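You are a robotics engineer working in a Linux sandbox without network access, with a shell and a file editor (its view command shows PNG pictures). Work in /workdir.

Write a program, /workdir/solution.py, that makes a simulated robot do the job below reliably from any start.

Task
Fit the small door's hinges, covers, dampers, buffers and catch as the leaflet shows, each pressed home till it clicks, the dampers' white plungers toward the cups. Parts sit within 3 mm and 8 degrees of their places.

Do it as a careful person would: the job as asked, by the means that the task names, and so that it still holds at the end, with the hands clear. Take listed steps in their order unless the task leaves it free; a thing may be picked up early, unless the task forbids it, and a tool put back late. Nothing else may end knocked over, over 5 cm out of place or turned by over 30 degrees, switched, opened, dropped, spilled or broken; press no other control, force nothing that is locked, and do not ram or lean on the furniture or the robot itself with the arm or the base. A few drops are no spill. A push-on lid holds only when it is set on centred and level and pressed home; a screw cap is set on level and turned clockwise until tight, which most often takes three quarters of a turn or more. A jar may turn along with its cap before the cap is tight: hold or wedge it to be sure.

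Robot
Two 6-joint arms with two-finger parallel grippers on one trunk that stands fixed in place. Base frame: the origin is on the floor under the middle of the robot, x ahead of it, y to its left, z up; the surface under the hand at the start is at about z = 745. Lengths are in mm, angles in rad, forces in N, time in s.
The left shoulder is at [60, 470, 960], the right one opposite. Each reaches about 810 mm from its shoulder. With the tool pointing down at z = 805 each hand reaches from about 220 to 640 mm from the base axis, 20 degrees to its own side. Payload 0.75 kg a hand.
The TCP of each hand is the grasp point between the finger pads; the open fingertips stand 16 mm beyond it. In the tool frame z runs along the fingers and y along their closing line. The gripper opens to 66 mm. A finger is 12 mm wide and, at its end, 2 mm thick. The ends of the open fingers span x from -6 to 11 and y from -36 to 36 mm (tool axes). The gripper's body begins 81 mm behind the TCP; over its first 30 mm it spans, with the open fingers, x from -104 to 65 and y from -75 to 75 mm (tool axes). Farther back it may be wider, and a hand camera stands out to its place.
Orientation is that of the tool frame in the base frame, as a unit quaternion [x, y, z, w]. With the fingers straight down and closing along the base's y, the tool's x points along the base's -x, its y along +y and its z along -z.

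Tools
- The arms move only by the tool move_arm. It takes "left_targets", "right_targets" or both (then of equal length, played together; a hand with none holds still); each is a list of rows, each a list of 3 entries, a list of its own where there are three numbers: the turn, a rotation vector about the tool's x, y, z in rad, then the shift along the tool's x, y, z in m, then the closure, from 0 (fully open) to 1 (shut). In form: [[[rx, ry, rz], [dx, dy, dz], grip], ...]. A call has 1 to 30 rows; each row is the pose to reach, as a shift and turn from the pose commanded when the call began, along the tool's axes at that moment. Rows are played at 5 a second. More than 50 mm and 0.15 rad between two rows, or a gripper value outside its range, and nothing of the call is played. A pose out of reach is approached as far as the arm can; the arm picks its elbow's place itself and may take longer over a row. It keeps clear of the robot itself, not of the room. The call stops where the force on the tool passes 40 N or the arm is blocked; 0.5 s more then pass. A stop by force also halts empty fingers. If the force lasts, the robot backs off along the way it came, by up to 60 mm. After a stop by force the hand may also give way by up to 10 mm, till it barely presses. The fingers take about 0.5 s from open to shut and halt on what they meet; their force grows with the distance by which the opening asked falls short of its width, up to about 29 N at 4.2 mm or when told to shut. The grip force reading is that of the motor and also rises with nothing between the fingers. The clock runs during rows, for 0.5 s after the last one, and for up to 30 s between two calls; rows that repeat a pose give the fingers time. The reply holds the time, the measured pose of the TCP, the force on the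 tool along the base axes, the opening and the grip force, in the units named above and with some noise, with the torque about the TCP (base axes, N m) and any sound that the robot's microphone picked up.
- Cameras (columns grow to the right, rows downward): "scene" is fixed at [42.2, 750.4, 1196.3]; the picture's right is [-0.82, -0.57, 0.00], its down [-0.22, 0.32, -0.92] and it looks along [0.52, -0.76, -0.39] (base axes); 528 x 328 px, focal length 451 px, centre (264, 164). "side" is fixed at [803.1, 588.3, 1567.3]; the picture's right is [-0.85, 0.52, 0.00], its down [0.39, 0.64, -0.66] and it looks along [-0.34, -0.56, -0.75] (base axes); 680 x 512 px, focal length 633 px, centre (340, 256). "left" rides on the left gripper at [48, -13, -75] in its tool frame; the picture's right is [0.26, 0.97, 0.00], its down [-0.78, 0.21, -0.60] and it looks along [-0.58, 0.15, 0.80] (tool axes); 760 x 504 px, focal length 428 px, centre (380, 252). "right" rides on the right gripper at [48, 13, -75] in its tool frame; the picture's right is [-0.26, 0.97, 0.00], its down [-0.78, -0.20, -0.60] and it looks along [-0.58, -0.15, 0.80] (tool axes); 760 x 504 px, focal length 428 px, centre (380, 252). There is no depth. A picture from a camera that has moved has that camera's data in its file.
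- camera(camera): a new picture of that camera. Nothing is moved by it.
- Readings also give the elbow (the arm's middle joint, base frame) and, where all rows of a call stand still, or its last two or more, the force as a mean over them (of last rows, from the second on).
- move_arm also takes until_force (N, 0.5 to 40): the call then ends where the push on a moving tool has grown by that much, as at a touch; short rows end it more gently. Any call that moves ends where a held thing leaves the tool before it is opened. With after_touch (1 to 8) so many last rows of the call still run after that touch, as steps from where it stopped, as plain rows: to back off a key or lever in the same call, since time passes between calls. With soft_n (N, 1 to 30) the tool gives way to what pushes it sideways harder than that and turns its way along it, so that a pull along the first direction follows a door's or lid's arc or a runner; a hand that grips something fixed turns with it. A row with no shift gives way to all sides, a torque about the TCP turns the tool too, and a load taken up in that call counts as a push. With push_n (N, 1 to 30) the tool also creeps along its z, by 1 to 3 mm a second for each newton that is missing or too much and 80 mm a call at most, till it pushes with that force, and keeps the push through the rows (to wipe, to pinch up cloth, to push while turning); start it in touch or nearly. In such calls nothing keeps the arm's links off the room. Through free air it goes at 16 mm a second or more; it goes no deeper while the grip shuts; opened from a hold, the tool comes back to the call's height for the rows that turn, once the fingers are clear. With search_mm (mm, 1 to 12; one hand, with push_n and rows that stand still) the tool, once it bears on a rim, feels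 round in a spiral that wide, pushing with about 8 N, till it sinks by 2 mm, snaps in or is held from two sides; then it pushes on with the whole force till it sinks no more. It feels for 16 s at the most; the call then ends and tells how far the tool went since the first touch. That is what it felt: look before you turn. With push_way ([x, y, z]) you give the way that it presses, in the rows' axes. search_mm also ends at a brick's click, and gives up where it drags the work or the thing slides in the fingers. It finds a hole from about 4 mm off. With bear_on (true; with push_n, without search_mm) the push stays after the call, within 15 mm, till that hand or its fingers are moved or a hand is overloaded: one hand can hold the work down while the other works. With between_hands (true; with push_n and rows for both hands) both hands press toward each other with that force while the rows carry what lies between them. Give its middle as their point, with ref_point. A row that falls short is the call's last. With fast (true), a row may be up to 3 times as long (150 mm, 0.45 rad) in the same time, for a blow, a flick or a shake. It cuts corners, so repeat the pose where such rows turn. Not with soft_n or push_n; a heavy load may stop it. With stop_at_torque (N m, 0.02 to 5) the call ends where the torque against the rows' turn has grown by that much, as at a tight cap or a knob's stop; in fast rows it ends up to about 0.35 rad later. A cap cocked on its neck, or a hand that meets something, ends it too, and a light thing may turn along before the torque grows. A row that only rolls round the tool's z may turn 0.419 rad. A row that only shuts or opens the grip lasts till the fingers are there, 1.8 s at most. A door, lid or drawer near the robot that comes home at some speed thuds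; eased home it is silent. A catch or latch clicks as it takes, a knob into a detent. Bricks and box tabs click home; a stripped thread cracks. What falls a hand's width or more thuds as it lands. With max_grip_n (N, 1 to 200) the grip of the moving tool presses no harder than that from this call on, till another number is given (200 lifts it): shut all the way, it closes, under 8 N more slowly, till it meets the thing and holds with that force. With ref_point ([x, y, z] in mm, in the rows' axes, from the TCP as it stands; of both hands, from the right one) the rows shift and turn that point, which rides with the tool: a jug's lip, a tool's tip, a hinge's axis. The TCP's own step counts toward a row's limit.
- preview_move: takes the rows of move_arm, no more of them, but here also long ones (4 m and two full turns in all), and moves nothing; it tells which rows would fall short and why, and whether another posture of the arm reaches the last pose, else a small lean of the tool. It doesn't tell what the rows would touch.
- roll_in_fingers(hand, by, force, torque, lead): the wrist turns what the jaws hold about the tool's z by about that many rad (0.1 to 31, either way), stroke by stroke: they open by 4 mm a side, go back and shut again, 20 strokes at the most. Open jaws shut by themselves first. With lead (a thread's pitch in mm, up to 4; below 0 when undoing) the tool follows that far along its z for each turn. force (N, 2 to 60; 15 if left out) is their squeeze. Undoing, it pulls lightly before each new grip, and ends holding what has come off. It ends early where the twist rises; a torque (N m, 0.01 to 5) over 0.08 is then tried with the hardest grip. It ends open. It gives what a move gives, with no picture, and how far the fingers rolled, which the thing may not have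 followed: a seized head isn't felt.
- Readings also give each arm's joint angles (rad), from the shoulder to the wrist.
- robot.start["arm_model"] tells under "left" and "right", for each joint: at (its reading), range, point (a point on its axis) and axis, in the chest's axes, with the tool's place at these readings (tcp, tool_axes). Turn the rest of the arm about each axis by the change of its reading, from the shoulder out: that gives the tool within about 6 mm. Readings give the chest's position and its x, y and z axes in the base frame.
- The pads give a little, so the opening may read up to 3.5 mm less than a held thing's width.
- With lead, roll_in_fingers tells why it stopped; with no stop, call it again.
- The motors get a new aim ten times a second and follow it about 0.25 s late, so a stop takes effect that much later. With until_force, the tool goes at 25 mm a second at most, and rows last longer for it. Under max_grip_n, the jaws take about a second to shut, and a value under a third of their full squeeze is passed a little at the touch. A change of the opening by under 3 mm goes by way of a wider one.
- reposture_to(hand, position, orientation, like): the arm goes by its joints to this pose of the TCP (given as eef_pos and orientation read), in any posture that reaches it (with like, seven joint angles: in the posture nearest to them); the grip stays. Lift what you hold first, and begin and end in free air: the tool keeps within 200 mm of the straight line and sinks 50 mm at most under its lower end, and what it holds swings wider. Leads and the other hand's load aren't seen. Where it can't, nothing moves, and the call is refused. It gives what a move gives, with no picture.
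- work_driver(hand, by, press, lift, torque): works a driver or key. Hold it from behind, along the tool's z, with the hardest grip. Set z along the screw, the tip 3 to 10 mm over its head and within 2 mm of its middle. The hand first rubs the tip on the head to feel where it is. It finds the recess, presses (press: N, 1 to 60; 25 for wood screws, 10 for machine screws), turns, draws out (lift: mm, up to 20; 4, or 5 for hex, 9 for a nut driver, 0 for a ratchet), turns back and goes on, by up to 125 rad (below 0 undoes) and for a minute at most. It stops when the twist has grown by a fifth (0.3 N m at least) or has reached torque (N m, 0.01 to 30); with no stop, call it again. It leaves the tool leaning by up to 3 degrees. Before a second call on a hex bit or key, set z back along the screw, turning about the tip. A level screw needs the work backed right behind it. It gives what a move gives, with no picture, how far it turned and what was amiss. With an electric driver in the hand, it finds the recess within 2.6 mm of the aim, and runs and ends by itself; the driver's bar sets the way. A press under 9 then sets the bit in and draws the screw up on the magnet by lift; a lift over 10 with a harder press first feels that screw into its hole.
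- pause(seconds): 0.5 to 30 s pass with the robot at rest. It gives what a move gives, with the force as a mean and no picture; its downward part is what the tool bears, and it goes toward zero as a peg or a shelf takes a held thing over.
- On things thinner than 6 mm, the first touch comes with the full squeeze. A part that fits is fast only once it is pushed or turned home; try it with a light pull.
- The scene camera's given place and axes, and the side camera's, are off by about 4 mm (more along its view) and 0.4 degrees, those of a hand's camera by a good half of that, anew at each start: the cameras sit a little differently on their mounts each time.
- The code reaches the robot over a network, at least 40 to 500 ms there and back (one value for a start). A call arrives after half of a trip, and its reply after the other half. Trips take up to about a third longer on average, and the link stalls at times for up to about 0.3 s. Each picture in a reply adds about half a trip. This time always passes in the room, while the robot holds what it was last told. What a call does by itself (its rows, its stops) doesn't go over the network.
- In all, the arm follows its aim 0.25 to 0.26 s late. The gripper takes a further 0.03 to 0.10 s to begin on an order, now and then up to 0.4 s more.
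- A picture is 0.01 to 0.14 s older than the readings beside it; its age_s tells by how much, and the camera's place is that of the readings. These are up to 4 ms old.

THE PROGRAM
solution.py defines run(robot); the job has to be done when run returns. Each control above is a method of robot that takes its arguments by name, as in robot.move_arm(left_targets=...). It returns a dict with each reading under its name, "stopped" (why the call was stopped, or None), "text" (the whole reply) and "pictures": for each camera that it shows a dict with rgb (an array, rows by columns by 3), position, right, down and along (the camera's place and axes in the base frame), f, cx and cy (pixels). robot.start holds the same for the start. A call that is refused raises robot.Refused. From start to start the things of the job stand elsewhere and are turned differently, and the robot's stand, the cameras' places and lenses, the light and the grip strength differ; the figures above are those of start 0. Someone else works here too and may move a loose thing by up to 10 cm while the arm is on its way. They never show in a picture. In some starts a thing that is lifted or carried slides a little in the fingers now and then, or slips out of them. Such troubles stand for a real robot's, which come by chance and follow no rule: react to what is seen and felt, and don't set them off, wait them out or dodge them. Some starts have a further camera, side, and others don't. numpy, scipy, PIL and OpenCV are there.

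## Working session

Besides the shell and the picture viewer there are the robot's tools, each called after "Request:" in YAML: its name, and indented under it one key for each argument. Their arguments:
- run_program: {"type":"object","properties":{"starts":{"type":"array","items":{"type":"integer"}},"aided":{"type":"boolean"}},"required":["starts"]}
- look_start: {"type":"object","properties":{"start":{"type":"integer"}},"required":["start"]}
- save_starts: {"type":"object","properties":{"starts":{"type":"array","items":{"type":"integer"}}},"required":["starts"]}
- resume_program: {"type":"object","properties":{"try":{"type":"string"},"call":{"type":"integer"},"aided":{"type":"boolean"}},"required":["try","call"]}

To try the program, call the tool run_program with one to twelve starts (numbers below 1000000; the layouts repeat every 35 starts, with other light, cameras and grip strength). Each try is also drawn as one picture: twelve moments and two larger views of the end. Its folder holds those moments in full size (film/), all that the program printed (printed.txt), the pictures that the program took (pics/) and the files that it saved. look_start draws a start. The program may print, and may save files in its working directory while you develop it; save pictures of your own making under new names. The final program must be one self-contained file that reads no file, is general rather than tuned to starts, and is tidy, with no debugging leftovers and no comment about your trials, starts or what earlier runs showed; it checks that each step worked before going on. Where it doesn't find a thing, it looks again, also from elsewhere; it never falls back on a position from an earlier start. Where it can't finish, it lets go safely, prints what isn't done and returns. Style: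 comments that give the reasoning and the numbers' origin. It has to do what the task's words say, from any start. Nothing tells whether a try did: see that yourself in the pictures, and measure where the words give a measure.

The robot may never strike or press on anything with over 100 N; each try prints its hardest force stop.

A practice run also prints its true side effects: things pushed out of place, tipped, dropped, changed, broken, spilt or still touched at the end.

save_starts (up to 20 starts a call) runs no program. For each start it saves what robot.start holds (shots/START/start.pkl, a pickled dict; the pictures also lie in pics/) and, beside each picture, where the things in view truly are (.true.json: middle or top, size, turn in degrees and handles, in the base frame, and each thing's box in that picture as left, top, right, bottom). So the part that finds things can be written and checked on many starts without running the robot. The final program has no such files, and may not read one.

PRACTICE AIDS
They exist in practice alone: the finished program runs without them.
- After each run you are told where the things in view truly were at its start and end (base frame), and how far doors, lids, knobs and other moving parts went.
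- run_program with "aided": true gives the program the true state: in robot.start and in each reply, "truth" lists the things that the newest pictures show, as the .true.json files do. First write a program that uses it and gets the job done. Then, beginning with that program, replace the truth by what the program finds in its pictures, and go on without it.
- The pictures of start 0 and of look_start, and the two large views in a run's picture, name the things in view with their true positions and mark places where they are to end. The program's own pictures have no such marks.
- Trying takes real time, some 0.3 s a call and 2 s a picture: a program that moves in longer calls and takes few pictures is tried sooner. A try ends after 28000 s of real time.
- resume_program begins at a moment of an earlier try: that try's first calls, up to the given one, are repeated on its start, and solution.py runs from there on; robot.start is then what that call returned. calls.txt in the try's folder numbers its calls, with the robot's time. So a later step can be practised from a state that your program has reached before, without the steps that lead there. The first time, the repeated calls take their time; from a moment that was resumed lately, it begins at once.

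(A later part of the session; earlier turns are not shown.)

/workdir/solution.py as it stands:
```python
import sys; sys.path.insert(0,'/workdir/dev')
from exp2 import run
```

```bash
cd /workdir && for s in 34 7 29; do echo "#### $s"; grep -v -E "^ +(low|prs|look)|last look|^(hinge|damper|buffer|catch) " runs/018_start$s/log.txt | sed 's/np.float64//g' | cut -c1-150 ; done
```

```text
#### 34
layout 34
== survey calls 0 cpu 5
== hinge 110 0 calls 14 cpu 12
 * located hinge 0.75 [212. 166. 223.] ((0.47163875355885304), (0.7940798952884212)) [-19.28 386.44 -19.25] deg [ 0.1 -0.6 47.2]
 * move left 0.1 True 73 leans 1.0 0.0
 * closed 17.0 17.7 [ 0.    0.22 -0.59] deg [ 0.2 -0.1  0.2]
 * hold hinge [0.62 0.73] [297. 134.] [0.05 0.1  0.37] deg [0.7 0.  0.2] [0.08 0.17 0.18] 17.0
 * inserted hinge 0 5.1 set() [-4.14  0.05 -8.02] deg [ 0.5  0.8 -0.6]
 * RESULT hinge set() [0.31 0.22] [-0.47  0.29 -0.07] deg [ 0.5 -0.6  0. ]
== hinge -110 0 calls 88 cpu 14
 * located hinge 0.7 [167. 218. 146.] ((0.7260113120780315), (0.25680924105502906)) [-186.23 -191.31  -12.36] deg [-11.7 -27.4  45.9]
 * move right 1.1 True 77 leans 23.0 10.0
 * closed 17.0 17.7 [-0.31  0.08  0.77] deg [ 0.   0.  -0.1]
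 * hold hinge [0.57 0.77] [274. 112.] [ 0.24 -0.12  0.06] deg [-0.7 -0.   0.7] [0.12 0.22 0.22] 17.0
   >> ['heard: snap']
 * inserted hinge 0 0.2 {'snap'} [ 0.41 -0.08  0.21] deg [-0.2 -0.1  0.1]
 * RESULT hinge {'snap'} [0.6  0.73] [ 0.06  0.24 -0.02] deg [ 1.7 -0.2 -0.6]
== cover 110 0 calls 146 cpu 16
 * located cover 0.85 [79. 87. 86.] ((0.1959532932492543), (0.400261068315248)) [ 17.05 244.81  -9.76] deg [-0.1  0.4 -0. ]
 * move left 0.8 True 853 leans 10.0 10.0
 * closed 15.8 16.8 [-0.19  0.37  0.45] deg [ 0.1 -0.1 -0.1]
 * hold cover [0.74 0.75] [92. 44.] [-0.06  0.68 -1.12] deg [-1.4 -0.  -0.8] [0.12 0.32 0.4 ] 15.8
 * inserted cover 0 5.7 set() [2.49 2.61 5.72] deg [-0.8 -0.5  0.3]
 * hold cover [0.88 0.36] [92. 43.] [-0.14 -0.95  1.42] deg [-1.6 -0.7 -0.1] [0.14 0.27 0.33] 15.8
   >> ['heard: snap']
 * inserted cover 1 1.5 {'snap'} [0.96 0.69 1.5 ] deg [-0.2 -0.1  0.4]
   >> ['heard: pop']
 * RESULT cover {'pop', 'snap'} [0.25 0.45] [-0.35 -1.99  3.01] deg [ 0.3  2.5 -0.4]
== cover -110 0 calls 208 cpu 18
 * located cover 0.88 [82. 88. 85.] ((0.11567009396403), (0.16199265295277285)) [  16.9  -245.     -9.86] deg [-0.1 -0.1  0.1]
 * move right 0.7 True 305 leans 10.0 10.0
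 * closed 16.0 16.8 [-1.17  0.23  0.11] deg [-0.  -0.1  0.2]
 * hold cover [0.95 0.67] [90. 45.] [-0.04 -0.35 -0.08] deg [ 0.6  0.1 -0.1] [0.14 0.24 0.29] 16.0
   >> ['heard: snap']
 * inserted cover 0 1.1 {'snap'} [ 1.42 -1.3   0.2 ] deg [-0.2 -0.4 -0.2]
 * RESULT cover {'snap'} [0.65 0.57] [ 0.69 -1.13  0.17] deg [ 0.3 -3.   2.8]
== damper 110 0 calls 270 cpu 20
 * located damper 0.88 [62. 90. 69.] ((1.702520152951096), (16.01912129364802)) [-163.25   21.55  -11.13] deg [  1.1  -0.4 -53.4]
 * move left 0.2 True 141 leans 5.0 5.0
 * closed 23.5 24.4 [-0.57  0.04 -0.11] deg [-0.1 -0.1  0.1]
 * hold damper [0.87 0.87] [118.  42.] [0.23 0.01 0.31] deg [-0.6  0.6  0.2] [0.13 0.17 0.19] 23.5
 * inserted damper 0 -5.0 set() [ 0.52 -0.91 -4.85] deg [ 0.  -0.3 -0.5]
 * RESULT damper set() [0.44 0.23] [ 0.84  0.5  -3.49] deg [ 0.6 -5.5 -3.8]
== damper -110 0 calls 340 cpu 22
 * located damper 0.86 [96. 70. 94.] ((0.4866609179069364), (0.5557358004125047)) [-125.7  -392.84  -23.12] deg [ 0.2 -0.1  6.8]
 * move right 0.1 True 145 leans 0.0 0.0
 * closed 23.5 24.4 [-0.27 -0.46 -0.47] deg [ 0.   0.3 -0.2]
 * hold damper [0.86 0.91] [117.  43.] [ 0.23 -0.16  1.03] deg [-0.5  0.5 -0.4] [0.15 0.17 0.22] 23.5
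   >> ['heard: snap']
 * inserted damper 0 0.3 {'snap'} [-0.63  0.03  0.34] deg [-0.2  0.1  0.1]
 * RESULT damper {'snap'} [0.87 0.86] [-0.76  0.1   0.51] deg [0.2 0.6 0.1]
== buffer 155 0 calls 400 cpu 23
 * located buffer 0.75 [32. 34. 12.] ((1.2827976719359406), (4.28796024892878)) [-163.9   333.76  -10.52] deg [   0.7   -0.6 -121.4]
 * move left 1.3 True 196 leans 19.0 20.0
 * closed 12.4 13.5 [-0.22 -0.34  0.1 ] deg [-0.   0.4 -0.1]
 * hold buffer [0.97 0.4 ] [22. 18.] [0.31 0.05 1.08] deg [-0.3  1.1 -0. ] [0.32 0.32 0.38] 12.4
 * inserted buffer 0 1.6 set() [0.21 0.2  1.33] deg [-0.5  0.6  0.7]
 * RESULT buffer set() [0.99 0.9 ] [0.03 0.1  1.41] deg [-0.1  0.5  0.3]
== buffer -155 0 calls 461 cpu 28
 * located buffer 0.91 [32. 32. 28.] ((0.3086243345140011), (0.19844214923881592)) [-124.   -344.01  -10.79] deg [   0.5    0.3 -121. ]
 * move right 0.9 True 202 leans 15.0 15.0
 * closed 12.2 13.5 [ 0.75 -0.93 -0.24] deg [ 0.1  0.2 -0.3]
 * hold buffer [0.95 0.76] [20. 11.] [0.59 0.07 1.54] deg [-0.   0.5 -0. ] [0.15 0.22 0.44] 12.2
 * inserted buffer 0 1.0 set() [ 1.74 -0.31  0.93] deg [ 0.  -0.6  0. ]
 * RESULT buffer set() [0.98 0.9 ] [ 0.53 -0.77  1.19] deg [-0.3 -0.6  0.2]
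== catch 0 0 calls 512 cpu 30
 * located catch 0.59 [69. 71.  2.] ((0.24039592122938006), (1.2814197287192786)) [  30.06 -413.95  -21.19] deg [   0.5    0.1 -120.9]
 * move right 3.4 True 168 leans 40.0 40.0
SETBACK the catch has moved
== catch 0 1 calls 520 cpu 31
 * located catch 0.05 [3. 1. 5.] ((13.391881354991328), (106.76320620321269)) [  25.65 -405.66  -12.3 ] deg [-16.3 105.5  12.4]
SETBACK the catch is not where it was
== catch 0 2 calls 525 cpu 32
SETBACK no way to take a catch
== catch 0 3 calls 525 cpu 32
SETBACK no way to take a catch
== end calls 528 cpu 33
#### 7
layout 7
== survey calls 0 cpu 5
== hinge 110 0 calls 14 cpu 14
 * located hinge 0.69 [173. 206. 187.] ((0.5376986821599861), (0.6216192265575039)) [-191.33  -44.85  -14.21] deg [ 11.6 -21.   92.2]
 * move right 6.5 False 80 leans 6.0 1.0
 * closed 17.2 17.7 [-1.13 -0.04 -0.16] deg [ 0.2 -0.4 -0.1]
 * hold hinge [0.65] [154.] [ 1.68 -1.99 -4.69] deg [-2.8 -1.4 -0. ] [0.49 0.5  0.68] 17.2
== hinge 110 1 calls 50 cpu 16
   >> ["left hand out of reach, approached as far as the arm can: row 14 (row 14: the arm would meet the robot's body; short by 30.0 mm and 0.052 rad)
SETBACK the arm fell short
== hinge 110 2 calls 53 cpu 17
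   >> ["left hand out of reach, approached as far as the arm can: row 1 (row 1: the arm would meet the robot's body; short by 10.0 mm and 0.017 rad)"]
SETBACK the arm fell short
== hinge 110 3 calls 54 cpu 17
   >> ["left hand out of reach, approached as far as the arm can: row 1 (row 1: the arm would meet the robot's body; short by 9.0 mm and 0.017 rad)"]
SETBACK the arm fell short
== hinge -110 0 calls 55 cpu 17
 * located hinge 0.56 [114. 152. 110.] ((6.664048873066574), (2.469644625479845)) [-239.34  -61.93  -14.01] deg [-11.1 -16.6 -59.6]
 * move right 0.2 True 77 leans 9.0 10.0
 * closed 17.2 17.7 [ 0.34 -0.6   0.54] deg [-0.   0.2 -0.5]
   >> ['stopped in row 4 (right hand): the held thing left the tool; the commanded pose is now the measured one']
SETBACK stopped in row 4 (right hand): the held thing left the tool; the commanded pose is now the measured one
== hinge -110 1 calls 81 cpu 19
 * located hinge 0.7 [152. 156. 109.] ((21.28585292295308), (2.2260381129241487)) [-239.8   -57.73  -14.77] deg [-10.8 -19.3 -57.2]
 * move right 0.4 True 74 leans 16.0 5.0
 * closed 17.2 17.7 [ 0.07 -0.52  0.01] deg [ 0.4 -0.2  0.3]
 * hold hinge [0.68 0.63] [138. 134.] [ 0.31 -1.05  0.29] deg [-1.8  0.6 -0.9] [0.11 0.22 0.16] 17.2
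   >> ['heard: snap']
 * inserted hinge 0 -0.8 {'snap'} [-0.08 -0.78 -0.79] deg [-0.3  0.2 -0.1]
 * RESULT hinge {'snap'} [0.71 0.75] [-0.01 -0.65 -0.49] deg [-1.6  0.4  0.3]
== cover -110 0 calls 133 cpu 21
 * located cover 0.86 [80. 84. 78.] ((0.0963410013955727), (1.1902593655855187)) [  16.88 -244.99   -9.86] deg [-0.   1.2 -0. ]
 * move right 0.7 True 853 leans 10.0 10.0
 * closed 16.1 16.8 [-0.27 -0.05 -0.24] deg [-0.  -0.1  0.2]
 * hold cover [0.89 0.37] [89. 46.] [ 0.29 -1.63  2.9 ] deg [-1.9 -0.1  1. ] [0.15 0.3  0.38] 16.3
 * inserted cover 0 2.8 set() [0.07 0.32 2.81] deg [-0.4 -0.1  0.3]
 * hold cover [0.93 0.63] [89. 45.] [-0.3   0.99 -0.8 ] deg [-1.6 -0.1 -1.3] [0.14 0.26 0.3 ] 16.1
 * inserted cover 1 1.0 set() [-0.47 -0.19  0.95] deg [-0.3  0.3 -0.4]
 * RESULT cover set() [0.28 0.5 ] [ 0.45  1.98 -2.43] deg [-0.8 -0.2  1.5]
== damper -110 0 calls 211 cpu 24
 * located damper 0.8 [74. 75. 65.] ((0.8585250537106875), (2.0797121016960127)) [-108.9  -405.97  -22.71] deg [   0.2   -0.2 -128.7]
 * move right 0.0 True 147 leans 0.0 0.0
 * closed 23.8 24.4 [ 1.29 -0.04  0.11] deg [-0.1  0.   0.1]
 * hold damper [0.91 0.74] [123.  37.] [-0.75  0.09 -1.58] deg [-0.1 -0.4  0.1] [0.14 0.23 0.22] 23.3
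   >> ['heard: snap']
 * inserted damper 0 -0.2 {'snap'} [-0.17 -0.95 -0.16] deg [-0.1 -0.2  0.3]
 * RESULT damper {'snap'} [0.9 0.7] [-0.27 -0.52 -0.11] deg [-0.8  0.   0.2]
== buffer 155 0 calls 278 cpu 25
 * located buffer 0.91 [31. 32. 26.] ((6.641625583621552), (174.17129287713587)) [-38.99 378.92 -22.91] deg [ -0.9  -1.  179.2]
 * move left 1.4 True 187 leans 24.0 25.0
 * closed 12.3 13.5 [1.01 0.65 0.83] deg [-0.1  0.2 -0.1]
 * hold buffer [0.68 0.83] [36. 15.] [-1.27 -0.07  0.26] deg [-0.3 -1.9  0. ] [0.24 0.14 0.24] 12.3
 * inserted buffer 0 1.8 set() [0.89 0.4  1.66] deg [-0.2 -0.6  1.5]
 * RESULT buffer set() [0.97 0.91] [0.18 0.18 1.15] deg [0.  0.5 1.3]
== buffer -155 0 calls 346 cpu 32
 * located buffer 0.96 [27. 32. 34.] ((6.332400147842488), (174.17406697361363)) [ -25.91 -424.    -22.64] deg [  -0.1    0.5 -150.5]
 * move right 0.9 True 202 leans 15.0 15.0
 * closed 12.3 13.5 [-1.03  1.06 -0.31] deg [-0.1  0.2  0.2]
 * hold buffer [0.99 0.74] [22. 13.] [ 0.14 -0.03 -0.46] deg [-0.1  0.6  0. ] [0.12 0.2  0.46] 12.3
   >> ['heard: snap']
 * inserted buffer 0 0.7 {'snap'} [-0.17 -0.62  0.68] deg [ 0.  -0.  -0.4]
 * RESULT buffer {'snap'} [0.99 0.93] [-0.66 -0.24 -0.13] deg [-0.7 -0.7  0.7]
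== catch 0 0 calls 407 cpu 37
 * located catch 0.89 [60. 63. 68.] ((0.33733230918644563), (0.5236725707817099)) [   8.88 -338.96   -8.79] deg [ 0.9  0.2 14.5]
 * move right 3.3 True 168 leans 39.0 40.0
 * closed 19.4 20.5 [ 0.59  1.26 -0.78] deg [ 0.1 -0.1  0.3]
 * hold catch [0.89 0.74] [96. 42.] [-0.27 -0.25 -0.04] deg [-0.4 -0.1  0. ] [0.22 0.14 0.12] 19.4
   >> ['heard: snap']
 * inserted catch 0 0.3 {'snap'} [-1.27 -0.13  0.29] deg [-0.7  0.2  0.7]
 * RESULT catch {'snap'} [0.89 0.81] [-0.37 -0.04  0.16] deg [-0.6 -2.6 -1.2]
== end calls 479 cpu 39
#### 29
layout 29
== survey calls 0 cpu 5
== hinge 110 0 calls 14 cpu 13
 * located hinge 0.25 [83. 32. 70.] ((33.2466262013538), (154.13599578386317)) [ 31.06 395.52   5.72] deg [125.5   0.6   2.9]
SETBACK the hinge is not where it was
== hinge 110 1 calls 19 cpu 15
 * located hinge 0.73 [194. 198. 235.] ((0.5408723976829968), (0.8121280529301946)) [-190.63 -166.85  -16.25] deg [ -13.    -4.9 -140.6]
 * move right 3.4 True 207 leans 36.0 25.0
 * closed 17.1 17.7 [-0.52  0.2   0.77] deg [-0.2  0.   0. ]
 * hold hinge [0.62 0.77] [283. 154.] [ 0.33  0.22 -0.1 ] deg [ 0.4 -0.8  0.1] [0.06 0.11 0.11] 17.1
   >> ['heard: snap']
 * inserted hinge 0 -0.5 {'snap'} [-0.31 -0.12 -0.54] deg [ 0.1 -0.8  0.9]
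 * RESULT hinge {'snap'} [0.55 0.65] [-0.28 -0.34 -0.74] deg [0.9 0.9 0.4]
== hinge -110 0 calls 90 cpu 17
SETBACK no way to take a hinge
== hinge -110 1 calls 90 cpu 17
SETBACK no way to take a hinge
== hinge -110 2 calls 90 cpu 17
SETBACK no way to take a hinge
== hinge -110 3 calls 90 cpu 17
SETBACK no way to take a hinge
== cover 110 0 calls 90 cpu 17
 * located cover 0.87 [ 83. 109.  97.] ((0.13119456148916797), (0.8644875487938913)) [ 16.97 245.06  -9.7 ] deg [-0.  -0.9  0. ]
 * move left 0.9 True 305 leans 10.0 10.0
 * closed 16.1 16.8 [ 0.18 -0.91 -0.28] deg [ 0.3 -0.1 -0.1]
 * hold cover [0.95 0.67] [92. 42.] [0.07 0.62 1.02] deg [ 2.1 -0.2 -0.3] [0.13 0.24 0.28] 15.7
 * inserted cover 0 1.5 set() [-0.53 -0.22  0.89] deg [0.3 0.3 0.2]
 * RESULT cover set() [0.5  0.38] [ 0.19 -2.11  1.2 ] deg [-1.9 -2.1  3.7]
== damper 110 0 calls 148 cpu 18
 * located damper 0.8 [74. 71. 72.] ((0.6615695018573657), (0.6777336375255342)) [-124.21  355.88  -10.87] deg [  0.2   0.1 131.9]
 * move left 0.1 True 143 leans 5.0 5.0
 * closed 23.8 24.4 [ 1.99 -0.56  1.34] deg [-0.1  0.5  0.2]
   >> ['right hand out of reach, approached as far as the arm can: row 6 (row 6: the arm would meet the other arm; short by 8.0 mm and 0.035 rad)', 't
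SETBACK the arm fell short
   >> ['the left wrist leant on something, up to 4 N']
   >> ['the left wrist leant on something, up to 4 N']
   >> ['the left wrist leant on something, up to 8 N']
== damper 110 1 calls 181 cpu 19
   >> ['the left wrist leant on something, up to 8 N']
```

View /workdir/runs/018_start19/film.png

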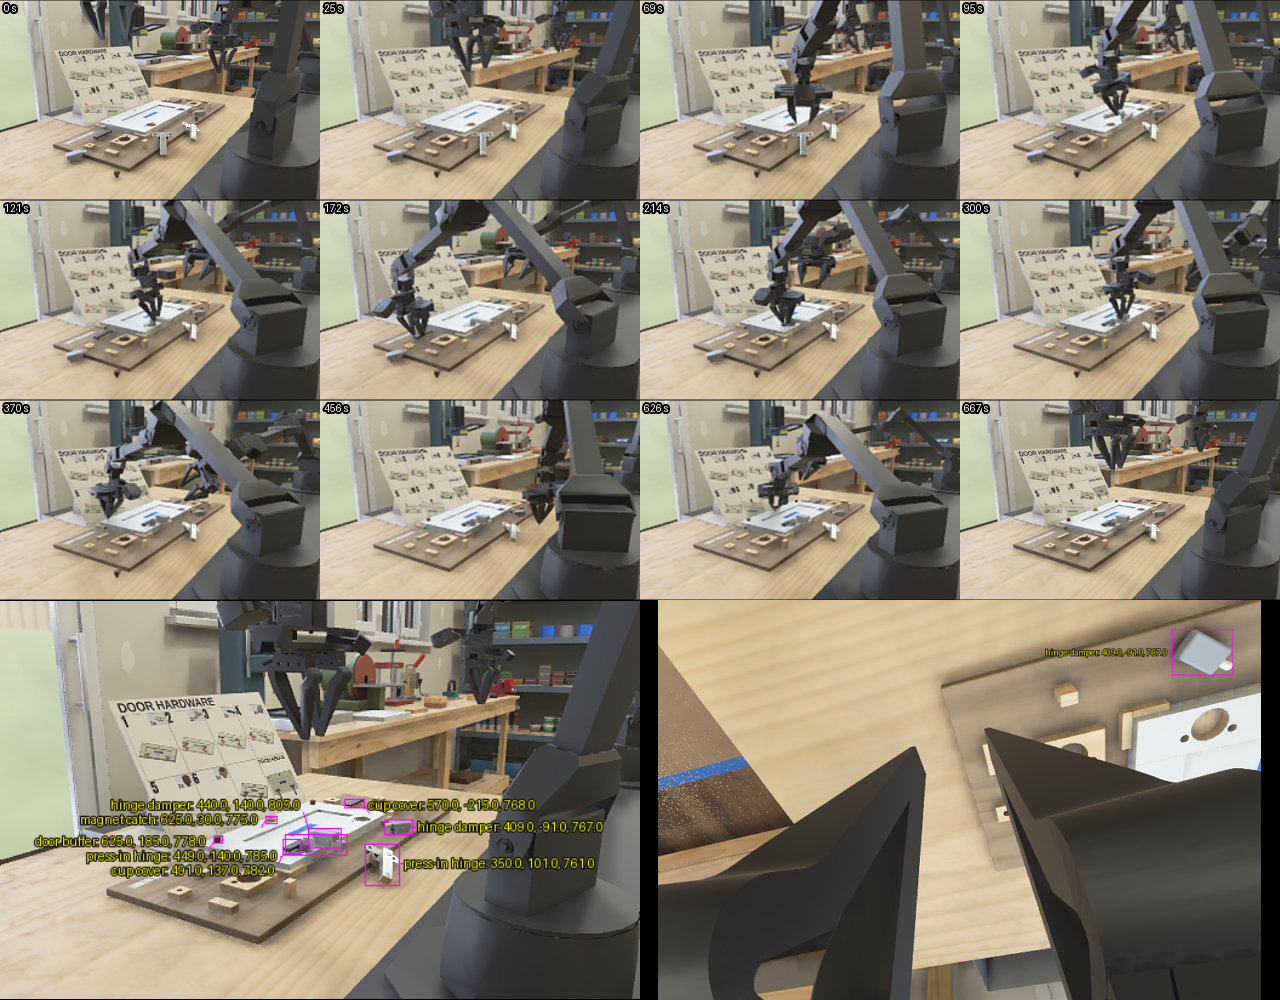

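```bash
cd /workdir && cat src/f_plan.py src/b_models.py
```

```text
# ---------------------------------------------------------------- planning

def finger_points(opening):
    points = []
    for back in np.r_[0:12:2, 12:30:3, 30:78:8]:
        x0, x1, inner, outer = finger_section(FINGER_TIP - back)
        points += [(x, opening / 2 + y, FINGER_TIP - back) for x in np.linspace(x0, x1, 5) for y in (inner, outer)]
    points = np.r_[points, [(x, opening / 2 + y, z) for x, z in ((28.5, -52), (20, -41)) for y in (5, 18, 30)]]
    return np.r_[points, points * [1, -1, 1]]


# The gripper's body as the task gives it, the camera in front of it and the wrist behind it.
BODY = Shape()
for size in ((-104, 65, -75, 75, -111, -81), (40, 62, -25, 25, -81, -70), (-50, 45, -45, 45, -230, -111)):
    BODY.solid(box(*size))
BODY_POINTS = np.array([(x, y, -81) for x in np.linspace(-104, 65, 13) for y in np.linspace(-75, 75, 11)
                        if x in (-104, 65) or abs(y) == 75 or abs(y) < 1] +
                       list(np.vstack(BODY.solids)) + list(box(-104, 45, -45, 45, -150, -150)))


class Part:
    def __init__(self, kind, T):
        self.kind, self.pose, self.seat, self.lost = kind, T, None, False

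    @property
    def middle(self):
        return apply(self.pose, self.kind.middle)


class Relief:
    """Height map (1 mm cells) of the jig, the leaflet and these parts."""

    CORNER, SIZE = np.array([-450, -650]), np.array([900, 1300])

    def __init__(self, leaflet, parts):
        heights = np.full(self.SIZE, TABLE, 'f4')
        for x0, x1, y0, y1, _, top in JIG_BOXES:
            (i, j), (k, l) = np.round([[x0, y0], [x1, y1]] - self.CORNER).astype(int)
            heights[i:k + 1, j:l + 1] = np.maximum(heights[i:k + 1, j:l + 1], top)
        # The card, 8 mm larger all round for the doubt in its place, and its stand behind it.
        x, y = np.ogrid[:self.SIZE[0], :self.SIZE[1]]
        x, y = x + (self.CORNER[0] - leaflet[0, 3]), y + (self.CORNER[1] - leaflet[1, 3])
        c, s = leaflet[1, 1], -leaflet[0, 1]
        behind, aside = c * x + s * y + 8, np.abs(c * y - s * x)
        heights = np.maximum(heights, TABLE + np.minimum(behind * 1.73, 275) * (aside < 218) * (behind < 225))
        for part in parts:
            points = apply(part.pose, part.kind.skin)
            np.maximum.at(heights, self.cells(points), points[:, 2])
        self.widened = {0: heights.astype('f4')}

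    def cells(self, points):
        cell = np.clip((points[..., :2] - self.CORNER + .5).astype(int), 0, self.SIZE - 1)
        return cell[..., 0], cell[..., 1]

    def gap(self, points, margin):
        """The least height of each set of points over all that lies within margin mm sideways."""
        if margin not in self.widened:
            form = cv2.MORPH_RECT if margin > 6 else cv2.MORPH_ELLIPSE
            self.widened[margin] = cv2.dilate(self.widened[0], cv2.getStructuringElement(form, (2 * margin + 1,) * 2))
        return (points[..., 2] - self.widened[margin][self.cells(points)]).min(-1)


class Grasps:
    """The ways to hold a kind of part: tool poses in its frame, with their widths and costs.

    A family gives the closing line, the width there, the point to pinch, how far
    the tips may reach past it, its cost, and the most that the tool may lean from
    the part's upright when seating it (None: only good for turning it over).
    """

    def __init__(self, *families):
        tools, rows = [], []
        for across, width, point, depths, cost, most in families:
            for pitch, flip, depth in itertools.product(np.arange(-180, 180, 5), (1, -1), depths):
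                way = turn(across, pitch) @ (X if across[2] else -Z)
                R = frame(way, np.cross(flip * across, way))
                tools.append(pose(R, point + depth * way - R @ NIP))
                rows.append((width, cost + .3 * (max(depths) - depth), most is not None and abs(pitch) <= most))
        self.tools = np.array(tools)
        self.widths, self.costs, self.seating = np.array(rows).T


GRASPS = {
    HINGE: Grasps((Y, 17.7, (-20, 0, 18), (4,), 0, 45), (Y, 17.7, (-34, 0, 18), (4,), 1, 45),
                  (Y, 17.7, (-55, 0, 18), (4,), 3, None), (Z, 13.8, (-38, 0, 19), (3,), 3, None)),
    COVER: Grasps(*[(X, 16.8, (0, y, 2.8), (0, .8, 1.6, 2.4), 0, 35) for y in (-20, 20)]),
    DAMPER: Grasps((Y, 24.4, (0, 0, 6), (1, 4), 0, 55), (X, 52, (6, 0, 7.2), (1, 3), 2, None)),
    BUFFER: Grasps((Y, 13.5, (0, 0, 4.4), (1, 2, 3), 0, 55)),
    CATCH: Grasps((Y, 20.5, (0, 0, 4), (.5, 1.5, 2.5), 0, 55))}


def likenesses(kind, T):
    """The poses that look the same as T."""
    yaws = range(0, 360, 10) if kind.axial else (0, 180) if kind is COVER else (0,)
    if kind.axial and abs(T[2, 2]) < .99:      # begin with the y axis level
        T = pose(frame(T[:3, 2], Z), T[:3, 3])
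    return np.array([T @ pose(turn(Z, yaw)) for yaw in yaws])


def aligned(kind, seat, T):
    """Of the poses that a part may have in this seat, the one nearest to T."""
    if kind.axial:
        return pose(turn(unit(np.cross(T[:3, 2], Z)), angle(T[:3, 2], Z)) @ T[:3, :3], seat[:3, 3])
    return min(likenesses(kind, seat), key=lambda S: norm(rotvec(S[:3, :3].T @ T[:3, :3])))


def posture_cost(arm, tools):
    """What it costs the arm to hold the tool so (a stack of poses); infinite out of reach."""
    room = arm.room(arm.solve(tools))
    lean = np.degrees(np.arccos(np.clip(-tools[..., 2, 2], -1, 1)))
    return np.where((room > .02) & (lean < 58), (lean / 40) ** 2 + 1.5 * np.exp(-np.abs(room) / .12), np.inf)


def crowding_cost(relief, tools, widths):
    """What it costs to have the hand there, shut and opened a little; infinite where it would touch."""
    cost = np.where(relief.gap(apply(tools, BODY_POINTS), 8) > 5, 0, np.inf)
    for width in np.unique(widths):
        i = np.nonzero((widths == width) & np.isfinite(cost))[0]
        points = apply(tools[i], finger_points(width + 4))
        for margin, gap, price in ((1, .7, np.inf), (1, 1.3, .7), (3, .7, 2.5), (5, .7, 1)):
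            cost[i] += np.where(relief.gap(points, margin) < gap, price, 0)
    return cost


def grasp_costs(arm, kind, T, relief, wanted, level=25):
    """For each wanted grasp of a part at T: its least cost, and the tool's pose for that."""
    grasps = GRASPS[kind]
    tools = likenesses(kind, T)[:, None] @ grasps.tools
    costs = np.full(tools.shape[:2], np.inf)
    i = np.nonzero((tools[..., 2, 2] < -.5) & (np.abs(tools[..., 2, 1]) < np.sin(np.radians(level))) & wanted)
    costs[i] = posture_cost(arm, tools[i]) + 4 * tools[i][:, 2, 1] ** 2
    i = np.nonzero(np.isfinite(costs))
    costs[i] += np.where(arm.room(arm.solve(shift(0, 0, 25) @ tools[i])) > 0, 0, np.inf)
    costs[i] += crowding_cost(relief, tools[i], grasps.widths[i[1]])
    return costs.min(0), tools[costs.argmin(0), np.arange(len(grasps.tools))]


def arm_balls(arm, joints):
    """Balls (middles in the jig's frame, radii) that contain the forearm and the hand."""
    tool = arm.tool(joints)
    hand = apply(tool, np.array([(0, 0, -5), (0, 0, -45), (0, 0, -105), (-70, 0, -105), (0, 0, -190)]))
    slope = np.sin(joints[1])
    elbow = apply(arm.to_jig, arm.shoulder + arm.links[0] * np.array(
        [slope * np.cos(joints[0]), slope * np.sin(joints[0]), np.cos(joints[1])]))
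    return np.r_[hand, np.linspace(hand[-1], elbow, 5)[1:]], np.array([40, 60, 85, 50, 55, 50, 50, 50, 55])


def balls_gap(first, second):
    return (norm(first[0][:, None] - second[0]) - first[1][:, None] - second[1]).min()


# ------------------------------------------------------------------ models
# All sizes were measured from hand-camera pictures. The jig's frame has its
# origin in the middle of the door's top, x away from the robot and z up.

TABLE, BOARD = -31., -19.
CUP_X, CUP_Y = -72.5, 110.
JIG_BLOCKS = [(-95, 95, -180, 180, 0), (59, 89, -260, -230, -7)] + [
    (x0, x1, side * y - half, side * y + half, top) for side in (-1, 1) for x0, x1, y, half, top in (
        (-94, -42.1, 245, 36, -6),            # hinge nest
        (-145.6, -134.2, 245, 8, 6),          # rest for the hinge's arm
        (-107.7, -68.3, 325, 8.3, -8),        # damper rail
        (-20, 3.8, 325, 12, -9))]             # buffer block
JIG_BOXES = [b[:4] + (BOARD, b[4]) for b in JIG_BLOCKS] + [(-172, 105.4, -359.4, 359.4, TABLE, BOARD)] + [
    (*sorted((sx * 61, sx * 103.7)), *sorted((sy * 146, sy * 190.7)), BOARD, -9.2)   # corner blocks
    for sx in (-1, 1) for sy in (-1, 1)] + [
    (12, 22, y - 24, y + 24, BOARD, -9.8) for y in (-245, 245)]                      # cover rails
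# x, distance from the middle line, top and radius; the catch's block (x = 74) is on the right side only.
JIG_HOLES = [(CUP_X, CUP_Y, 0, 17.5), (-63, 87.5, 0, 4.1), (-63, 132.5, 0, 4.1), (73, 155, 0, 3.7), (73, 0, 0, 5.6),
             (-68.1, 245, -6, 18.1), (-58.6, 222.5, -6, 4.75), (-58.6, 267.5, -6, 4.75), (-8.1, 325, -9, 4.2),
             (74, 245, -7, 6.2)]


def jig_shape():
    shape = Shape()
    for size in JIG_BOXES:
        shape.solid(box(*size))

    def rim(x0, x1, y0, y1, z):
        corners = np.array([[x0, y0, z], [x1, y0, z], [x1, y1, z], [x0, y1, z]], float)
        return [(a, b, np.cross(unit(b - a), Z)) for a, b in zip(corners, np.roll(corners, -1, 0))]

    for block in JIG_BLOCKS:
        for a, b, out in rim(*block):
            shape.line(a, b, -out, step=3)
    for a, b, out in rim(-172, 105.4, -359.4, 359.4, BOARD):
        shape.line(a, b, out, -out, 6, .5)
        shape.line(a, b, -out, out, 6, .5)
    for a, b, out in rim(-42.8, 42.8, -128, 128, 0):      # the door's sunk panel
        shape.line(a, b, out, -out, 4, .5)
    for x, y, z, r in JIG_HOLES:
        for side in {y, -y} if x != 74 else {-y}:
            shape.ring(x, side, z, r)
    for s in (-1, 1):
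        for t in (-1, 1):
            corner = [t * 103.7, s * 190.7, -9.2]
            shape.line([t * 103.7, s * 146, -9.2], corner, -t * X)
            shape.line([t * 61, s * 190.7, -9.2], corner, -s * Y)
    return shape


JIG = jig_shape()
FINGER_TIP = 15.      # how far the fingers reach along the tool's z
NIP = np.array([3.6, 0, FINGER_TIP])      # the middle of the fingertips


def finger_section(z):
    """A finger is a wedge: its x range, and its inner and outer y, at this tool z."""
    back = FINGER_TIP - z
    return -1.4 - .355 * back, 8.6 + .198 * back, -.26 + .1 * back, 1.57 + .45 * back


def finger_shape(opening):
    shape = Shape()
    for s in (-1, 1):
        def corners(z):
            x0, x1, inner, outer = finger_section(z)
            return np.array([[x, s * (opening / 2 + y), z] for y in (inner, outer) for x in (x0, x1)])

        tip, root = corners(FINGER_TIP), corners(-37)
        shape.solid(np.r_[tip, corners(-62)])
        shape.solid(lathe(17.5, -52, [(11, s * (opening / 2 + y)) for y in (5, 30)], 12)[:, [0, 2, 1]])
        shape.line(tip[0], tip[1], Z, step=1)
        shape.line(tip[1], tip[3], Z)
        shape.line(tip[0], root[0], -X, -s * Y, 1.8)
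        shape.line(tip[3], root[3], s * Y, step=1.8)
        shape.line(tip[1], root[1], seen=-s * Y, weight=.5)
        for x in (9.27, -9.77):       # the window in the inner face
            shape.line([2.5, s * (opening / 2 + 1.5), -2.8], [x, root[0, 1], -37], seen=-s * Y, weight=.5)
    return shape


def leaflet_shape():
    """The card's outline and printed grid; its frame lies in its face, at the middle of its foot."""
    shape = Shape()
    for s in (-1, 1):
        for y, low, high in ((210, 5, 307), (201, 14, 275), (100.5, 14, 275), (0, 14, 275)):
            for t in (-1, 1):
                shape.line([0, t * y, low], [0, t * y, high], s * Y, step=10)
        for half, z in ((210, 5), (201, 14), (201, 144.5), (201, 275), (210, 307)):
            shape.line([0, -half, z], [0, half, z], s * Z, step=10)
    return shape


class Kind:
    """A kind of part. Its frame has z up and z = 0 where it bears on its seat.

    rests are the directions that point up when it lies still; depth is how far it enters its seat.
    """

    def __init__(self, name, solids, rings, rests, depth, axial=False):
        self.name, self.depth, self.axial = name, depth, axial
        self.shape = Shape()
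        for points in solids:
            self.shape.solid(points, outlined=True)
        for ring in rings:
            self.shape.ring(*ring)
        self.corners, self.skin = np.vstack(self.shape.solids), self.shape.skin()
        self.middle = (self.corners.min(0) + self.corners.max(0)) / 2
        self.radius = norm(self.corners - self.middle).max()
        self.rests = unit(np.array(rests, float))
        # The attitudes that a search tries: the usual rests, and all others 15 degrees apart.
        ups = [turn(Y, tilt)[2] for tilt in range(15, 180, 15)] if axial else sphere(180)
        self.turns = np.array([turn(Z, yaw) @ frame(up, [1, .01, .02]).T
                               for up in np.r_[self.rests, ups] for yaw in range(0, 360, 15)])
        self.templates = None

    def outlines(self, directions):
        """For each direction of view: 64 edge points about the middle, and their tangents."""
        ways = sphere(240)
        if self.templates is None:
            self.templates = []
            for way in ways:
                T = inv(pose(frame(-way, [1, .01, .02]), self.middle + 250 * way))
                rows = self.shape.edges(T, 250, self.radius / 25)
                rows = rows[~self.shape.hides(rows[:, :3], inv(T)[:3, 3])]
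                length = np.cumsum(norm(np.cross(rows[:, 3:6], way)))
                self.templates.append(rows[np.searchsorted(length, (np.arange(64) + .5) / 64 * length[-1]), :6])
            self.templates = np.array(self.templates) - np.r_[self.middle, 0, 0, 0]
        rows = self.templates[(directions @ ways.T).argmax(1)]
        return rows[..., :3], rows[..., 3:]


# The hinge's origin is the middle of its cup; its arm runs toward -x.
HINGE = Kind(
    'hinge',
    [lathe(0, 0, [(16.5, -11.5), (17.3, -10), (17.3, 0)]), rounded(1.1, 17.55, -31, 31, 0, 1.5, 4.6, flat=True),
     rounded(-77.8, -6.85, -8.85, 8.85, 12, 25.8, 1.5), rounded(-10, -3, -6, 6, -5, 21, 2.5)] +
    [lathe(9.5, y, [(2.9, -10.4), (3.9, -8.4), (3.9, 0)], 16) for y in (-22.5, 22.5)],
    [(9.5, -22.5, 1.5, 3.25), (9.5, 22.5, 1.5, 3.25), (-70.5, 0, 25.8, 4.15, 0), (-20.5, 0, 25.8, 4.15, 0)],
    [(.36, 0, .93), (0, 0, 1), (.52, 0, .86)], 11.5)
COVER = Kind(
    'cover',
    [rounded(-8.35, 8.35, -33.85, 33.85, 0, 5.6, 1.8)] + [box(-8.4, 8.4, s * 31.9, s * 34, -1.5, .3) for s in (-1, 1)],
    [], [Z, -Z], 1.5)
# The damper's plunger points along +x; two skirts clasp the hinge's arm.
DAMPER = Kind(
    'damper',
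    [rounded(-20, 20, -12.2, 12.2, 0, 13.2, 3),
     lathe(0, 7.75, [(3.7, 19), (3.7, 31), (2.9, 32)], 16)[:, [2, 0, 1]]] +
    [np.array([[x, s * y, z] for x in (-13.8, 13.8)
               for y, z in ((12.2, 2), (12.2, -7.8), (10.6, -7.8), (9.5, -5.3), (9.5, 2))]) for s in (-1, 1)],
    [], [Z, -Z, Y, -Y, X], 7.8)
BUFFER = Kind(
    'buffer',
    [lathe(0, 0, [(6.73, 0), (6.73, 8.1), (5.4, 9.5)]), lathe(0, 0, [(2.7, -8), (3.7, -6.7), (3.7, 0)], 20)],
    [], [Z, -Z, X], 8, axial=True)
CATCH = Kind(
    'catch',
    [lathe(0, 0, [(10.25, 0), (10.25, 7.9)]), lathe(0, 0, [(7.5, 7.5), (7.5, 9)], 24),
     lathe(0, 0, [(4.7, -9.9), (5.65, -8.3), (5.65, 0)], 20)],
    [(0, 0, 9, 7.5, 0)], [Z, -Z, (.87, 0, .49), X], 9.9, axial=True)


# In the leaflet's order. A seated hinge's flange stands 0.5 mm proud; its damper sits between the two screws.
SEATS = [(kind, shift(CUP_X + x, y, z)) for kind, x, z in ((HINGE, 0, .5), (COVER, 9.5, 2), (DAMPER, -45.5, 26.3))
         for y in (CUP_Y, -CUP_Y)] + [(BUFFER, shift(73, 155, 0)), (BUFFER, shift(73, -155, 0)), (CATCH, shift(73, 0, 0))]


def box_distance(points, boxes):
    """Signed distance from each point to the nearest of these boxes."""
    low, high = boxes[:, 0::2], boxes[:, 1::2]
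    over = np.maximum(low - points[:, None], points[:, None] - high)
    return (norm(np.maximum(over, 0)) + np.minimum(over.max(2), 0)).min(1, initial=1e3)


def jig_distance(points):
    """Signed distance from each point to the jig and the table; only the four wide holes count."""
    boxes = np.array(JIG_BOXES)
    near = ((boxes[:, 0::2] < points.max(0) + 15) & (boxes[:, 1::2] > points.min(0) - 15)).all(1)
    distance = np.minimum(box_distance(points, boxes[near]), points[:, 2] - TABLE)
    for x, y, r, floor in ((CUP_X, CUP_Y, 17.5, -12.5), (-68.1, 245, 18.1, BOARD)):
        inside = r - np.hypot(points[:, 0] - x, np.abs(points[:, 1]) - y)
        distance = np.maximum(distance, np.minimum(inside, points[:, 2] - floor))
    return distance
```

```bash
cd /workdir && awk '/== hinge 110 0/,/== hinge -110 0/' runs/018_start34/log.txt | awk '/\* hold/,0' | sed 's/np.float64//g' | cut -c1-130
```

```text
 * hold hinge [0.62 0.73] [297. 134.] [0.05 0.1  0.37] deg [0.7 0.  0.2] [0.08 0.17 0.18] 17.0
     low 7.2 [-0.95  0.55] [-1.1 -0.3 -0.2] F [-2.7  3.2 -1.2] u [ 1 -1  3 -2 -6 -1]
     low 5.8 [ 0.62 -1.42] [-0.4  0.  -0.2] F [ 1.2 -1.   0.5] u [ 2 21  6 -2 -3  2]
     low 3.9 [ 0.97 -1.48] [ 0.1 -0.2 -0.2] F [ 0.2 -1.4  0.7] u [ 2 22  6 -3 -3  2]
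     low 2.3 [ 0.   -0.49] [-0.1 -0.4 -0.3] F [ 0.5 -0.4 -0.3] u [-2 20  6  3  3  2]
     low 1.3 [-0.42  0.28] [-0.5 -0.3 -0.1] F [-1.9  0.7 -1.3] u [-2 21  5  2 -3  2]
     low -1.2 [-0.32  0.67] [-0.5 -0.3 -0.3] F [ 2.  -1.5 -0.1] u [ 2 18  3 -2 -3 -2]
     low -1.5 [-0.96  0.23] [-0.3 -0.7 -0.2] F [-0.2  0.4 -0.2] u [ 1 17  6 -3 -3  2]
     low -1.7 [-0.3   1.16] [-0.5 -0.4 -0.1] F [-0.3  0.5  1.4] u [-2 18  5  2 -3 -2]
     low -1.4 [-0.67  0.09] [-0.3 -0.6 -0.1] F [-4.4  3.9 -0.5] u [-2 17 -6 -3  3 -2]
     low -0.6 [ 1.56 -0.96] [-0.1 -0.1 -0.1] F [ 1.5 -1.9  1.2] u [-2 16 -6  2 -3 -2]
     low -4.8 [-1.19  1.01] [-0.5 -0.4 -0.2] F [ 5.4 -3.7  2.3] u [-2 15  6 -3 -3 -2]
     low -4.9 [-1.48  1.49] [-0.6 -0.5 -0.2] F [ 0.6 -1.  -5.4] u [ 2 15 -6 -3  3 -2]
     low 0.4 [-1.56  1.96] [-0.9 -0.9 -0.5] F [-3.8  4.   0. ] u [ 2 15 -6 -3  3 -2]
     low -0.2 [ 0.87 -0.44] [-0.3 -0.2 -0.2] F [ 1.2 -1.8  0.5] u [ 2 17  6 -3 -3  2]
     low -0.9 [ 0.79 -0.36] [-0.4 -0.3  0. ] F [-1.4  0.7  3.7] u [ 2 14  6 -3  3  2]
     low -0.9 [ 0.97 -0.4 ] [-0.4 -0.2 -0.3] F [ 1.  -1.9  6.9] u [ 2 14  6 -2 -2 -2]
     low -0.9 [ 0.97 -0.4 ] [-0.4 -0.2 -0.3] F [-0.4  1.5  4. ] u [ 2 14  6 -2  3  2]
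     low -1.0 [ 0.89 -0.45] [-0.3 -0.3 -0.2] F [ 1.4 -2.7  4.6] u [ 2 14  6 -3  3  2]
     low -1.2 [ 0.78 -0.38] [-0.2 -0.2  0.2] F [ 2.5 -1.   5.9] u [-2 16  6  2 -3  2]
     low 2.6 [ 0.78 -0.38] [-0.2 -0.2  0.2] F [ 2.5 -1.   5.9] u [-2 16  6  2 -3  2]
     low 1.3 [-0.1   0.01] [-0.2 -0.3  0.2] F [ 2.5 -2.4  6.9] u [-2 19  6 -1 -1 -2]
     low 0.8 [-0.4   0.16] [-0.3 -0.3  0. ] F [ 2.5 -2.   7.2] u [-2 20  5  2 -3 -2]
     low 0.6 [-0.7   0.09] [-0.4 -0.3 -0.1] F [-0.6  1.1  5.8] u [-1 21  6  2 -3 -2]
     low 0.6 [-0.79  0.13] [-0.4 -0.4 -0.2] F [-2.7  3.4  4. ] u [ 2 19  6 -1 -3 -1]
     low 0.6 [-0.79  0.18] [-0.4 -0.4 -0.3] F [-1.9  0.6  4.9] u [ 2 19  6  2 -3  2]
     low -0.4 [-0.7  0.1] [-0.3 -0.3 -0.3] F [-2.   0.9 11.6] u [ 2 20  6  2 -3  2]
     low -0.6 [-0.7  0.1] [-0.3 -0.3 -0.3] F [-1.3  0.4  8.6] u [ 2 20  6  2 -3  2]
     low -0.7 [-0.5  0.1] [-0.3 -0.3 -0.1] F [-2.   1.9  8.8] u [ 2 20  6  2 -3  2]
     prs 1.5 sank 2.40 F [-1.4  1.3 10.4] at [-73.12 110.24   5.93] 17.0
     prs 1.5 sank 0.36 F [-2.   1.8  8.1] at [-72.96 110.25   5.57] 17.0
     prs 1.5 sank -0.10 F [-2.4  2.2  8.7] at [-72.96 110.15   5.67] 17.0
     prs 3.0 sank 0.60 F [-3.4  3.2  8.1] at [-72.96 110.14   5.07] 17.0
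     prs 3.0 sank 0.10 F [-3.8  3.9  7.6] at [-72.96 110.25   4.97] 17.0
     prs 4.5 sank 1.90 F [-3.8  3.1  7.9] at [-73.85 110.29   3.07] 17.0
     prs 4.5 sank 2.28 F [-4.9  3.4  7.5] at [-74.57 110.     0.79] 17.0
     prs 4.5 sank 0.50 F [-3.4  2.2  8. ] at [-74.67 110.     0.29] 17.0
     prs 4.5 sank 0.50 F [-3.8  2.6  8.3] at [-74.87 110.2   -0.21] 17.0
     prs 4.5 sank 0.80 F [-3.5  2.4  7.9] at [-75.07 110.4   -1.01] 17.0
     prs 4.5 sank 0.30 F [-3.1  2.4  8.3] at [-75.16 110.4   -1.31] 17.0
     prs 6.0 sank 2.23 F [-2.6  0.4  7.9] at [-75.92 110.04  -3.54] 17.0
     prs 6.0 sank 3.78 F [-3.4  1.4  7.4] at [-76.73 110.09  -7.32] 17.0
     prs 6.0 sank 0.10 F [-4.3  3.3 11.5] at [-76.73 110.09  -7.42] 17.0
     prs 7.5 sank 0.10 F [-6.2  5.4 14.9] at [-76.64 110.05  -7.52] 17.0
 * inserted hinge 0 5.1 set() [-4.14  0.05 -8.02] deg [ 0.5  0.8 -0.6]
  look 20 hinge 110 0 left 71 0.77 res [ 0.02 -0.   -0.04] [-0.02 -0.11 -0.1 ]
  look 21 hinge 110 0 right 231 0.92 res [ 0. -0.  0.] [-0.11  0.07 -0.02]
 * RESULT hinge set() [0.31 0.22] [-0.47  0.29 -0.07] deg [ 0.5 -0.6  0. ]
== hinge -110 0 calls 88 cpu 14
```

```bash
cd /workdir && ls -la --time-style=full-iso runs/018_start34/ | head -12; ls -la --time-style=full-iso runs/018_start34/log.txt solution.py; awk '/== cover -110 0/,/== damper 110 0/' runs/018_start34/log.txt | awk '/\* hold/,0' | sed 's/np.float64//g' | cut -c1-130; cat dev/lib.py | tail -32
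```

```text
total 41820
drwxr-xr-x  4 agent agent    4096 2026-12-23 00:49:57.285647021 +0000 .
drwxr-xr-x 40 agent agent    4096 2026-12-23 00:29:16.865601684 +0000 ..
-rw-r--r--  1 agent agent   12520 1970-01-01 00:00:00.000000000 +0000 calls.txt
drwxr-xr-x  2 agent agent    4096 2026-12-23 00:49:57.093647014 +0000 film
-rw-r--r--  1 agent agent 1645710 1970-01-01 00:00:00.000000000 +0000 film.png
-rw-r--r--  1 agent agent   29398 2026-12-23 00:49:13.209140591 +0000 follow.pkl
-rw-r--r--  1 agent agent   45442 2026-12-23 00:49:13.209140591 +0000 log.txt
drwxr-xr-x  2 agent agent   12288 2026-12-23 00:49:02.008110529 +0000 pics
-rw-r--r--  1 agent agent       0 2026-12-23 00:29:16.921289855 +0000 printed.txt
-rw-r--r--  1 agent agent      67 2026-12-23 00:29:16.337862070 +0000 solution.py
-rw-r--r--  1 agent agent  188119 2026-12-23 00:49:02.793645029 +0000 steps.pkl
-rw-r--r-- 1 agent agent 45442 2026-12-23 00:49:13.209140591 +0000 runs/018_start34/log.txt
-rw-r--r-- 1 agent agent    67 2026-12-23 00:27:27.045597671 +0000 solution.py
 * hold cover [0.95 0.67] [90. 45.] [-0.04 -0.35 -0.08] deg [ 0.6  0.1 -0.1] [0.14 0.24 0.29] 16.0
     low 5.9 [-0.29 -1.87] [-0.5 -0.3  0.2] F [ 1.9 -0.4 -0.7] u [ 0 -1  1 -1 -5  3]
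     low 4.4 [-0.13 -1.3 ] [-0.4 -0.2  0. ] F [-2.  -2.6  0.5] u [ 2 17 -3 -3 -3  2]
     low 3.0 [-0.19 -1.16] [-0.2 -0.2  0.1] F [-0.8 -3.   0.9] u [ 2 17 -2 -3 -3  2]
     low 3.0 [0.31 2.21] [-0.5  0.4 -0.1] F [-0.7 -0.9  0.4] u [ 2 16 -5 -3 -3  1]
     low 2.5 [0.15 1.33] [-0.2  0.3  0.1] F [-0.6 -0.3  0.2] u [-2 15 -5 -3  3  2]
     low 2.6 [-0.08  0.38] [-0.1  0.3  0. ] F [-0.8 -1.3 -0.1] u [-2 17 -6  0  3  2]
     low 2.0 [-0.06 -0.05] [0.  0.  0.5] F [-2.8 -0.9  1.3] u [-2 16 -3  2  3  2]
     low 1.9 [0.14 0.05] [0.  0.  0.5] F [-2.8 -1.1  0.9] u [-2 17 -2  3 -3 -2]
     low 0.9 [1.4  0.96] [-0.3  0.6 -0.2] F [2.2 0.4 0.8] u [-2 18  3  0 -3 -2]
     low 0.0 [ 0.18 -1.4 ] [0.2 0.  0.3] F [ 0.6 -0.4  0.1] u [-1 17  2 -3  3  2]
     low -0.1 [0.63 0.06] [-0.3  0.2  0.1] F [ 1.7 -0.2  0.2] u [ 2 17 -6  3 -3 -2]
     low -0.4 [ 0.97 -0.53] [-0.1  0.3  0.3] F [-0.4 -1.9  0.4] u [ 2 17 -6 -3  3  2]
     low -0.6 [-0.35 -0.62] [-0.1 -0.1  0.3] F [ 0.4 -2.1 -0.2] u [ 2 16 -6  1  3 -2]
     low -0.6 [-0.14 -0.32] [-0.1  0.2 -0.2] F [ 0.6 -0.8  1.2] u [ 2 16 -6  2 -2 -2]
     low 1.7 [-0.14 -0.32] [-0.1  0.2 -0.2] F [ 0.6 -0.8  1.2] u [ 2 16 -6  2 -2 -2]
     low 1.4 [-0.16 -0.22] [-0.1 -0.  -0.2] F [-3.3 -3.3  2.7] u [ 2 16 -2  1  3  2]
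     low 1.6 [0.56 1.71] [-0.5  0.2 -0.1] F [-1.1 -0.8  0.3] u [ 2 18 -2  3 -3  2]
     low 1.6 [0.69 2.64] [-0.6  0.3 -0.1] F [-1.1 -1.4  2.1] u [ 1 17 -1 -3  3  2]
     low 1.5 [-0.3   2.03] [-0.2  0.1  0.1] F [2.1 2.5 7.3] u [-2 18  5 -3  3  2]
     low 1.5 [-0.36  1.7 ] [-0.2  0.   0.2] F [1.6 1.5 4.8] u [-2 17  6 -3  3  2]
     low 1.5 [-0.19  1.2 ] [-0.1  0.   0.2] F [2.2 3.3 4.7] u [-2 18  5 -3  3 -2]
     low 1.5 [-0.16  1.01] [-0.1  0.1 -0. ] F [2.1 3.7 6.1] u [-2 18  6 -3  3 -2]
     low 1.5 [-0.1   0.73] [-0.2  0.1 -0.2] F [2.9 4.  7. ] u [-2 19  3 -3  3 -2]
     low 1.2 [-0.    0.32] [ 0.1  0.2 -0.2] F [ 1.5  3.7 10. ] u [-2 17  6 -3  3  2]
     prs 1.5 sank 0.18 F [1.3 2.  8.3] at [ -62.88 -110.43    3.06] 16.0
     prs 1.5 sank -0.00 F [1.9 1.6 8.4] at [ -62.48 -110.83    3.06] 16.0
   >> ['heard: snap']
     prs 3.0 sank 0.86 F [4.7 4.9 4.4] at [ -61.58 -111.3     2.2 ] 16.0
 * inserted cover 0 1.1 {'snap'} [ 1.42 -1.3   0.2 ] deg [-0.2 -0.4 -0.2]
  look 46 cover -110 0 right 155 0.83 res [-0.01  0.03  0.03] [ 0.2  -0.07  0.1 ]
  look 47 cover -110 0 left 194 0.8 res [-0.01  0.1   0.07] [ 0.58  0.16 -0.07]
 * RESULT cover {'snap'} [0.65 0.57] [ 0.69 -1.13  0.17] deg [ 0.3 -3.   2.8]
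== damper 110 0 calls 270 cpu 20
        for t in json.load(open(f))['things']: th[(t['name'],tuple(t['centre']))]=t
    return list(th.values())
def door(s):
    c=np.mean([t['centre'] for t in truth(s) if t['name']=='cup cover'],0); return np.array([c[0]-17,c[1],776.])
def draw(v,items,sc=1,col=(255,0,0),blockers=()):
    im=cv2.resize(v.rgb,None,fx=sc,fy=sc,interpolation=cv2.INTER_CUBIC)
    for shape,T in items:
        for p in (v.samples(shape,T,blockers)[1]+.5)*sc-.5: cv2.circle(im,tuple(int(a) for a in p*16),10 if sc<2 else 14,col,-1,cv2.LINE_AA,4)
    return im[...,::-1].copy()
def save(name,ims,cols,sc=1): cv2.imwrite(f'/workdir/v/{name}.png',mont(ims,cols,sc))
def rundir(r): return glob.glob("/workdir/runs/%03d_start%s"%(tuple(r) if isinstance(r,tuple) else (r,"*")))[0]
def views(r,sel=None):
    V=[]
    for d in pickle.load(open(rundir(r)+'/views.pkl','rb')):
        if sel is not None and not (sel(d) if callable(sel) else d['n'] in sel): continue
        v=View(dict(rgb=cv2.imread(rundir(r)+f"/v{d['n']:03d}.png")[...,::-1].copy(),f=d['f'],cx=380,cy=252,along=Z,right=X,position=Z))
        v.pose,v.doubt,v.d,v.located=d['pose'],d['doubt'],d,d['located']; v.paint(v.free,finger_shape(d['opening']),inv(d['lens']),0,7); V.append(v)
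    return V
def overlay(v):
    im=draw(v,[(JIG,inv(v.pose))]); im[v.free==0]//=2; im[v.free==0,1]+=60; cv2.putText(im,f"{v.d['n']} {v.d['label']}",(4,22),0,.8,(0,0,255),2); return im
RUNS=[(8,s) for s in(1,2,3,4,6,9,11,17,20,23,25,28)]+[(7,5)]
def crop(v,p,r,size=160,items=(),blockers=()):
    Q=apply(inv(v.pose),np.array(p,float)); c=v.pixels(Q); sc=size/2/(r*v.focal/Q[2]); M=np.array([[sc,0,size/2-sc*c[0]],[0,sc,size/2-sc*c[1]]])
    im=cv2.warpAffine(v.rgb[...,::-1],M,(size,size),flags=cv2.INTER_CUBIC)
    for sh,T in items:
        for q in v.samples(sh,T,blockers)[1]: cv2.circle(im,tuple(int(a*16) for a in M@np.r_[q,1]),10,(0,0,255),-1,cv2.LINE_AA,4)
    return im
def closeups(kind):
    for r in RUNS:
        V=views(r,lambda d:d['label'].startswith(kind))
        for i in range(0,len(V),3):
            a=V[i].d['label'].split(); yield r,V[i:i+3],np.array(a[1:4],float),float(a[4]),float(a[5])
```

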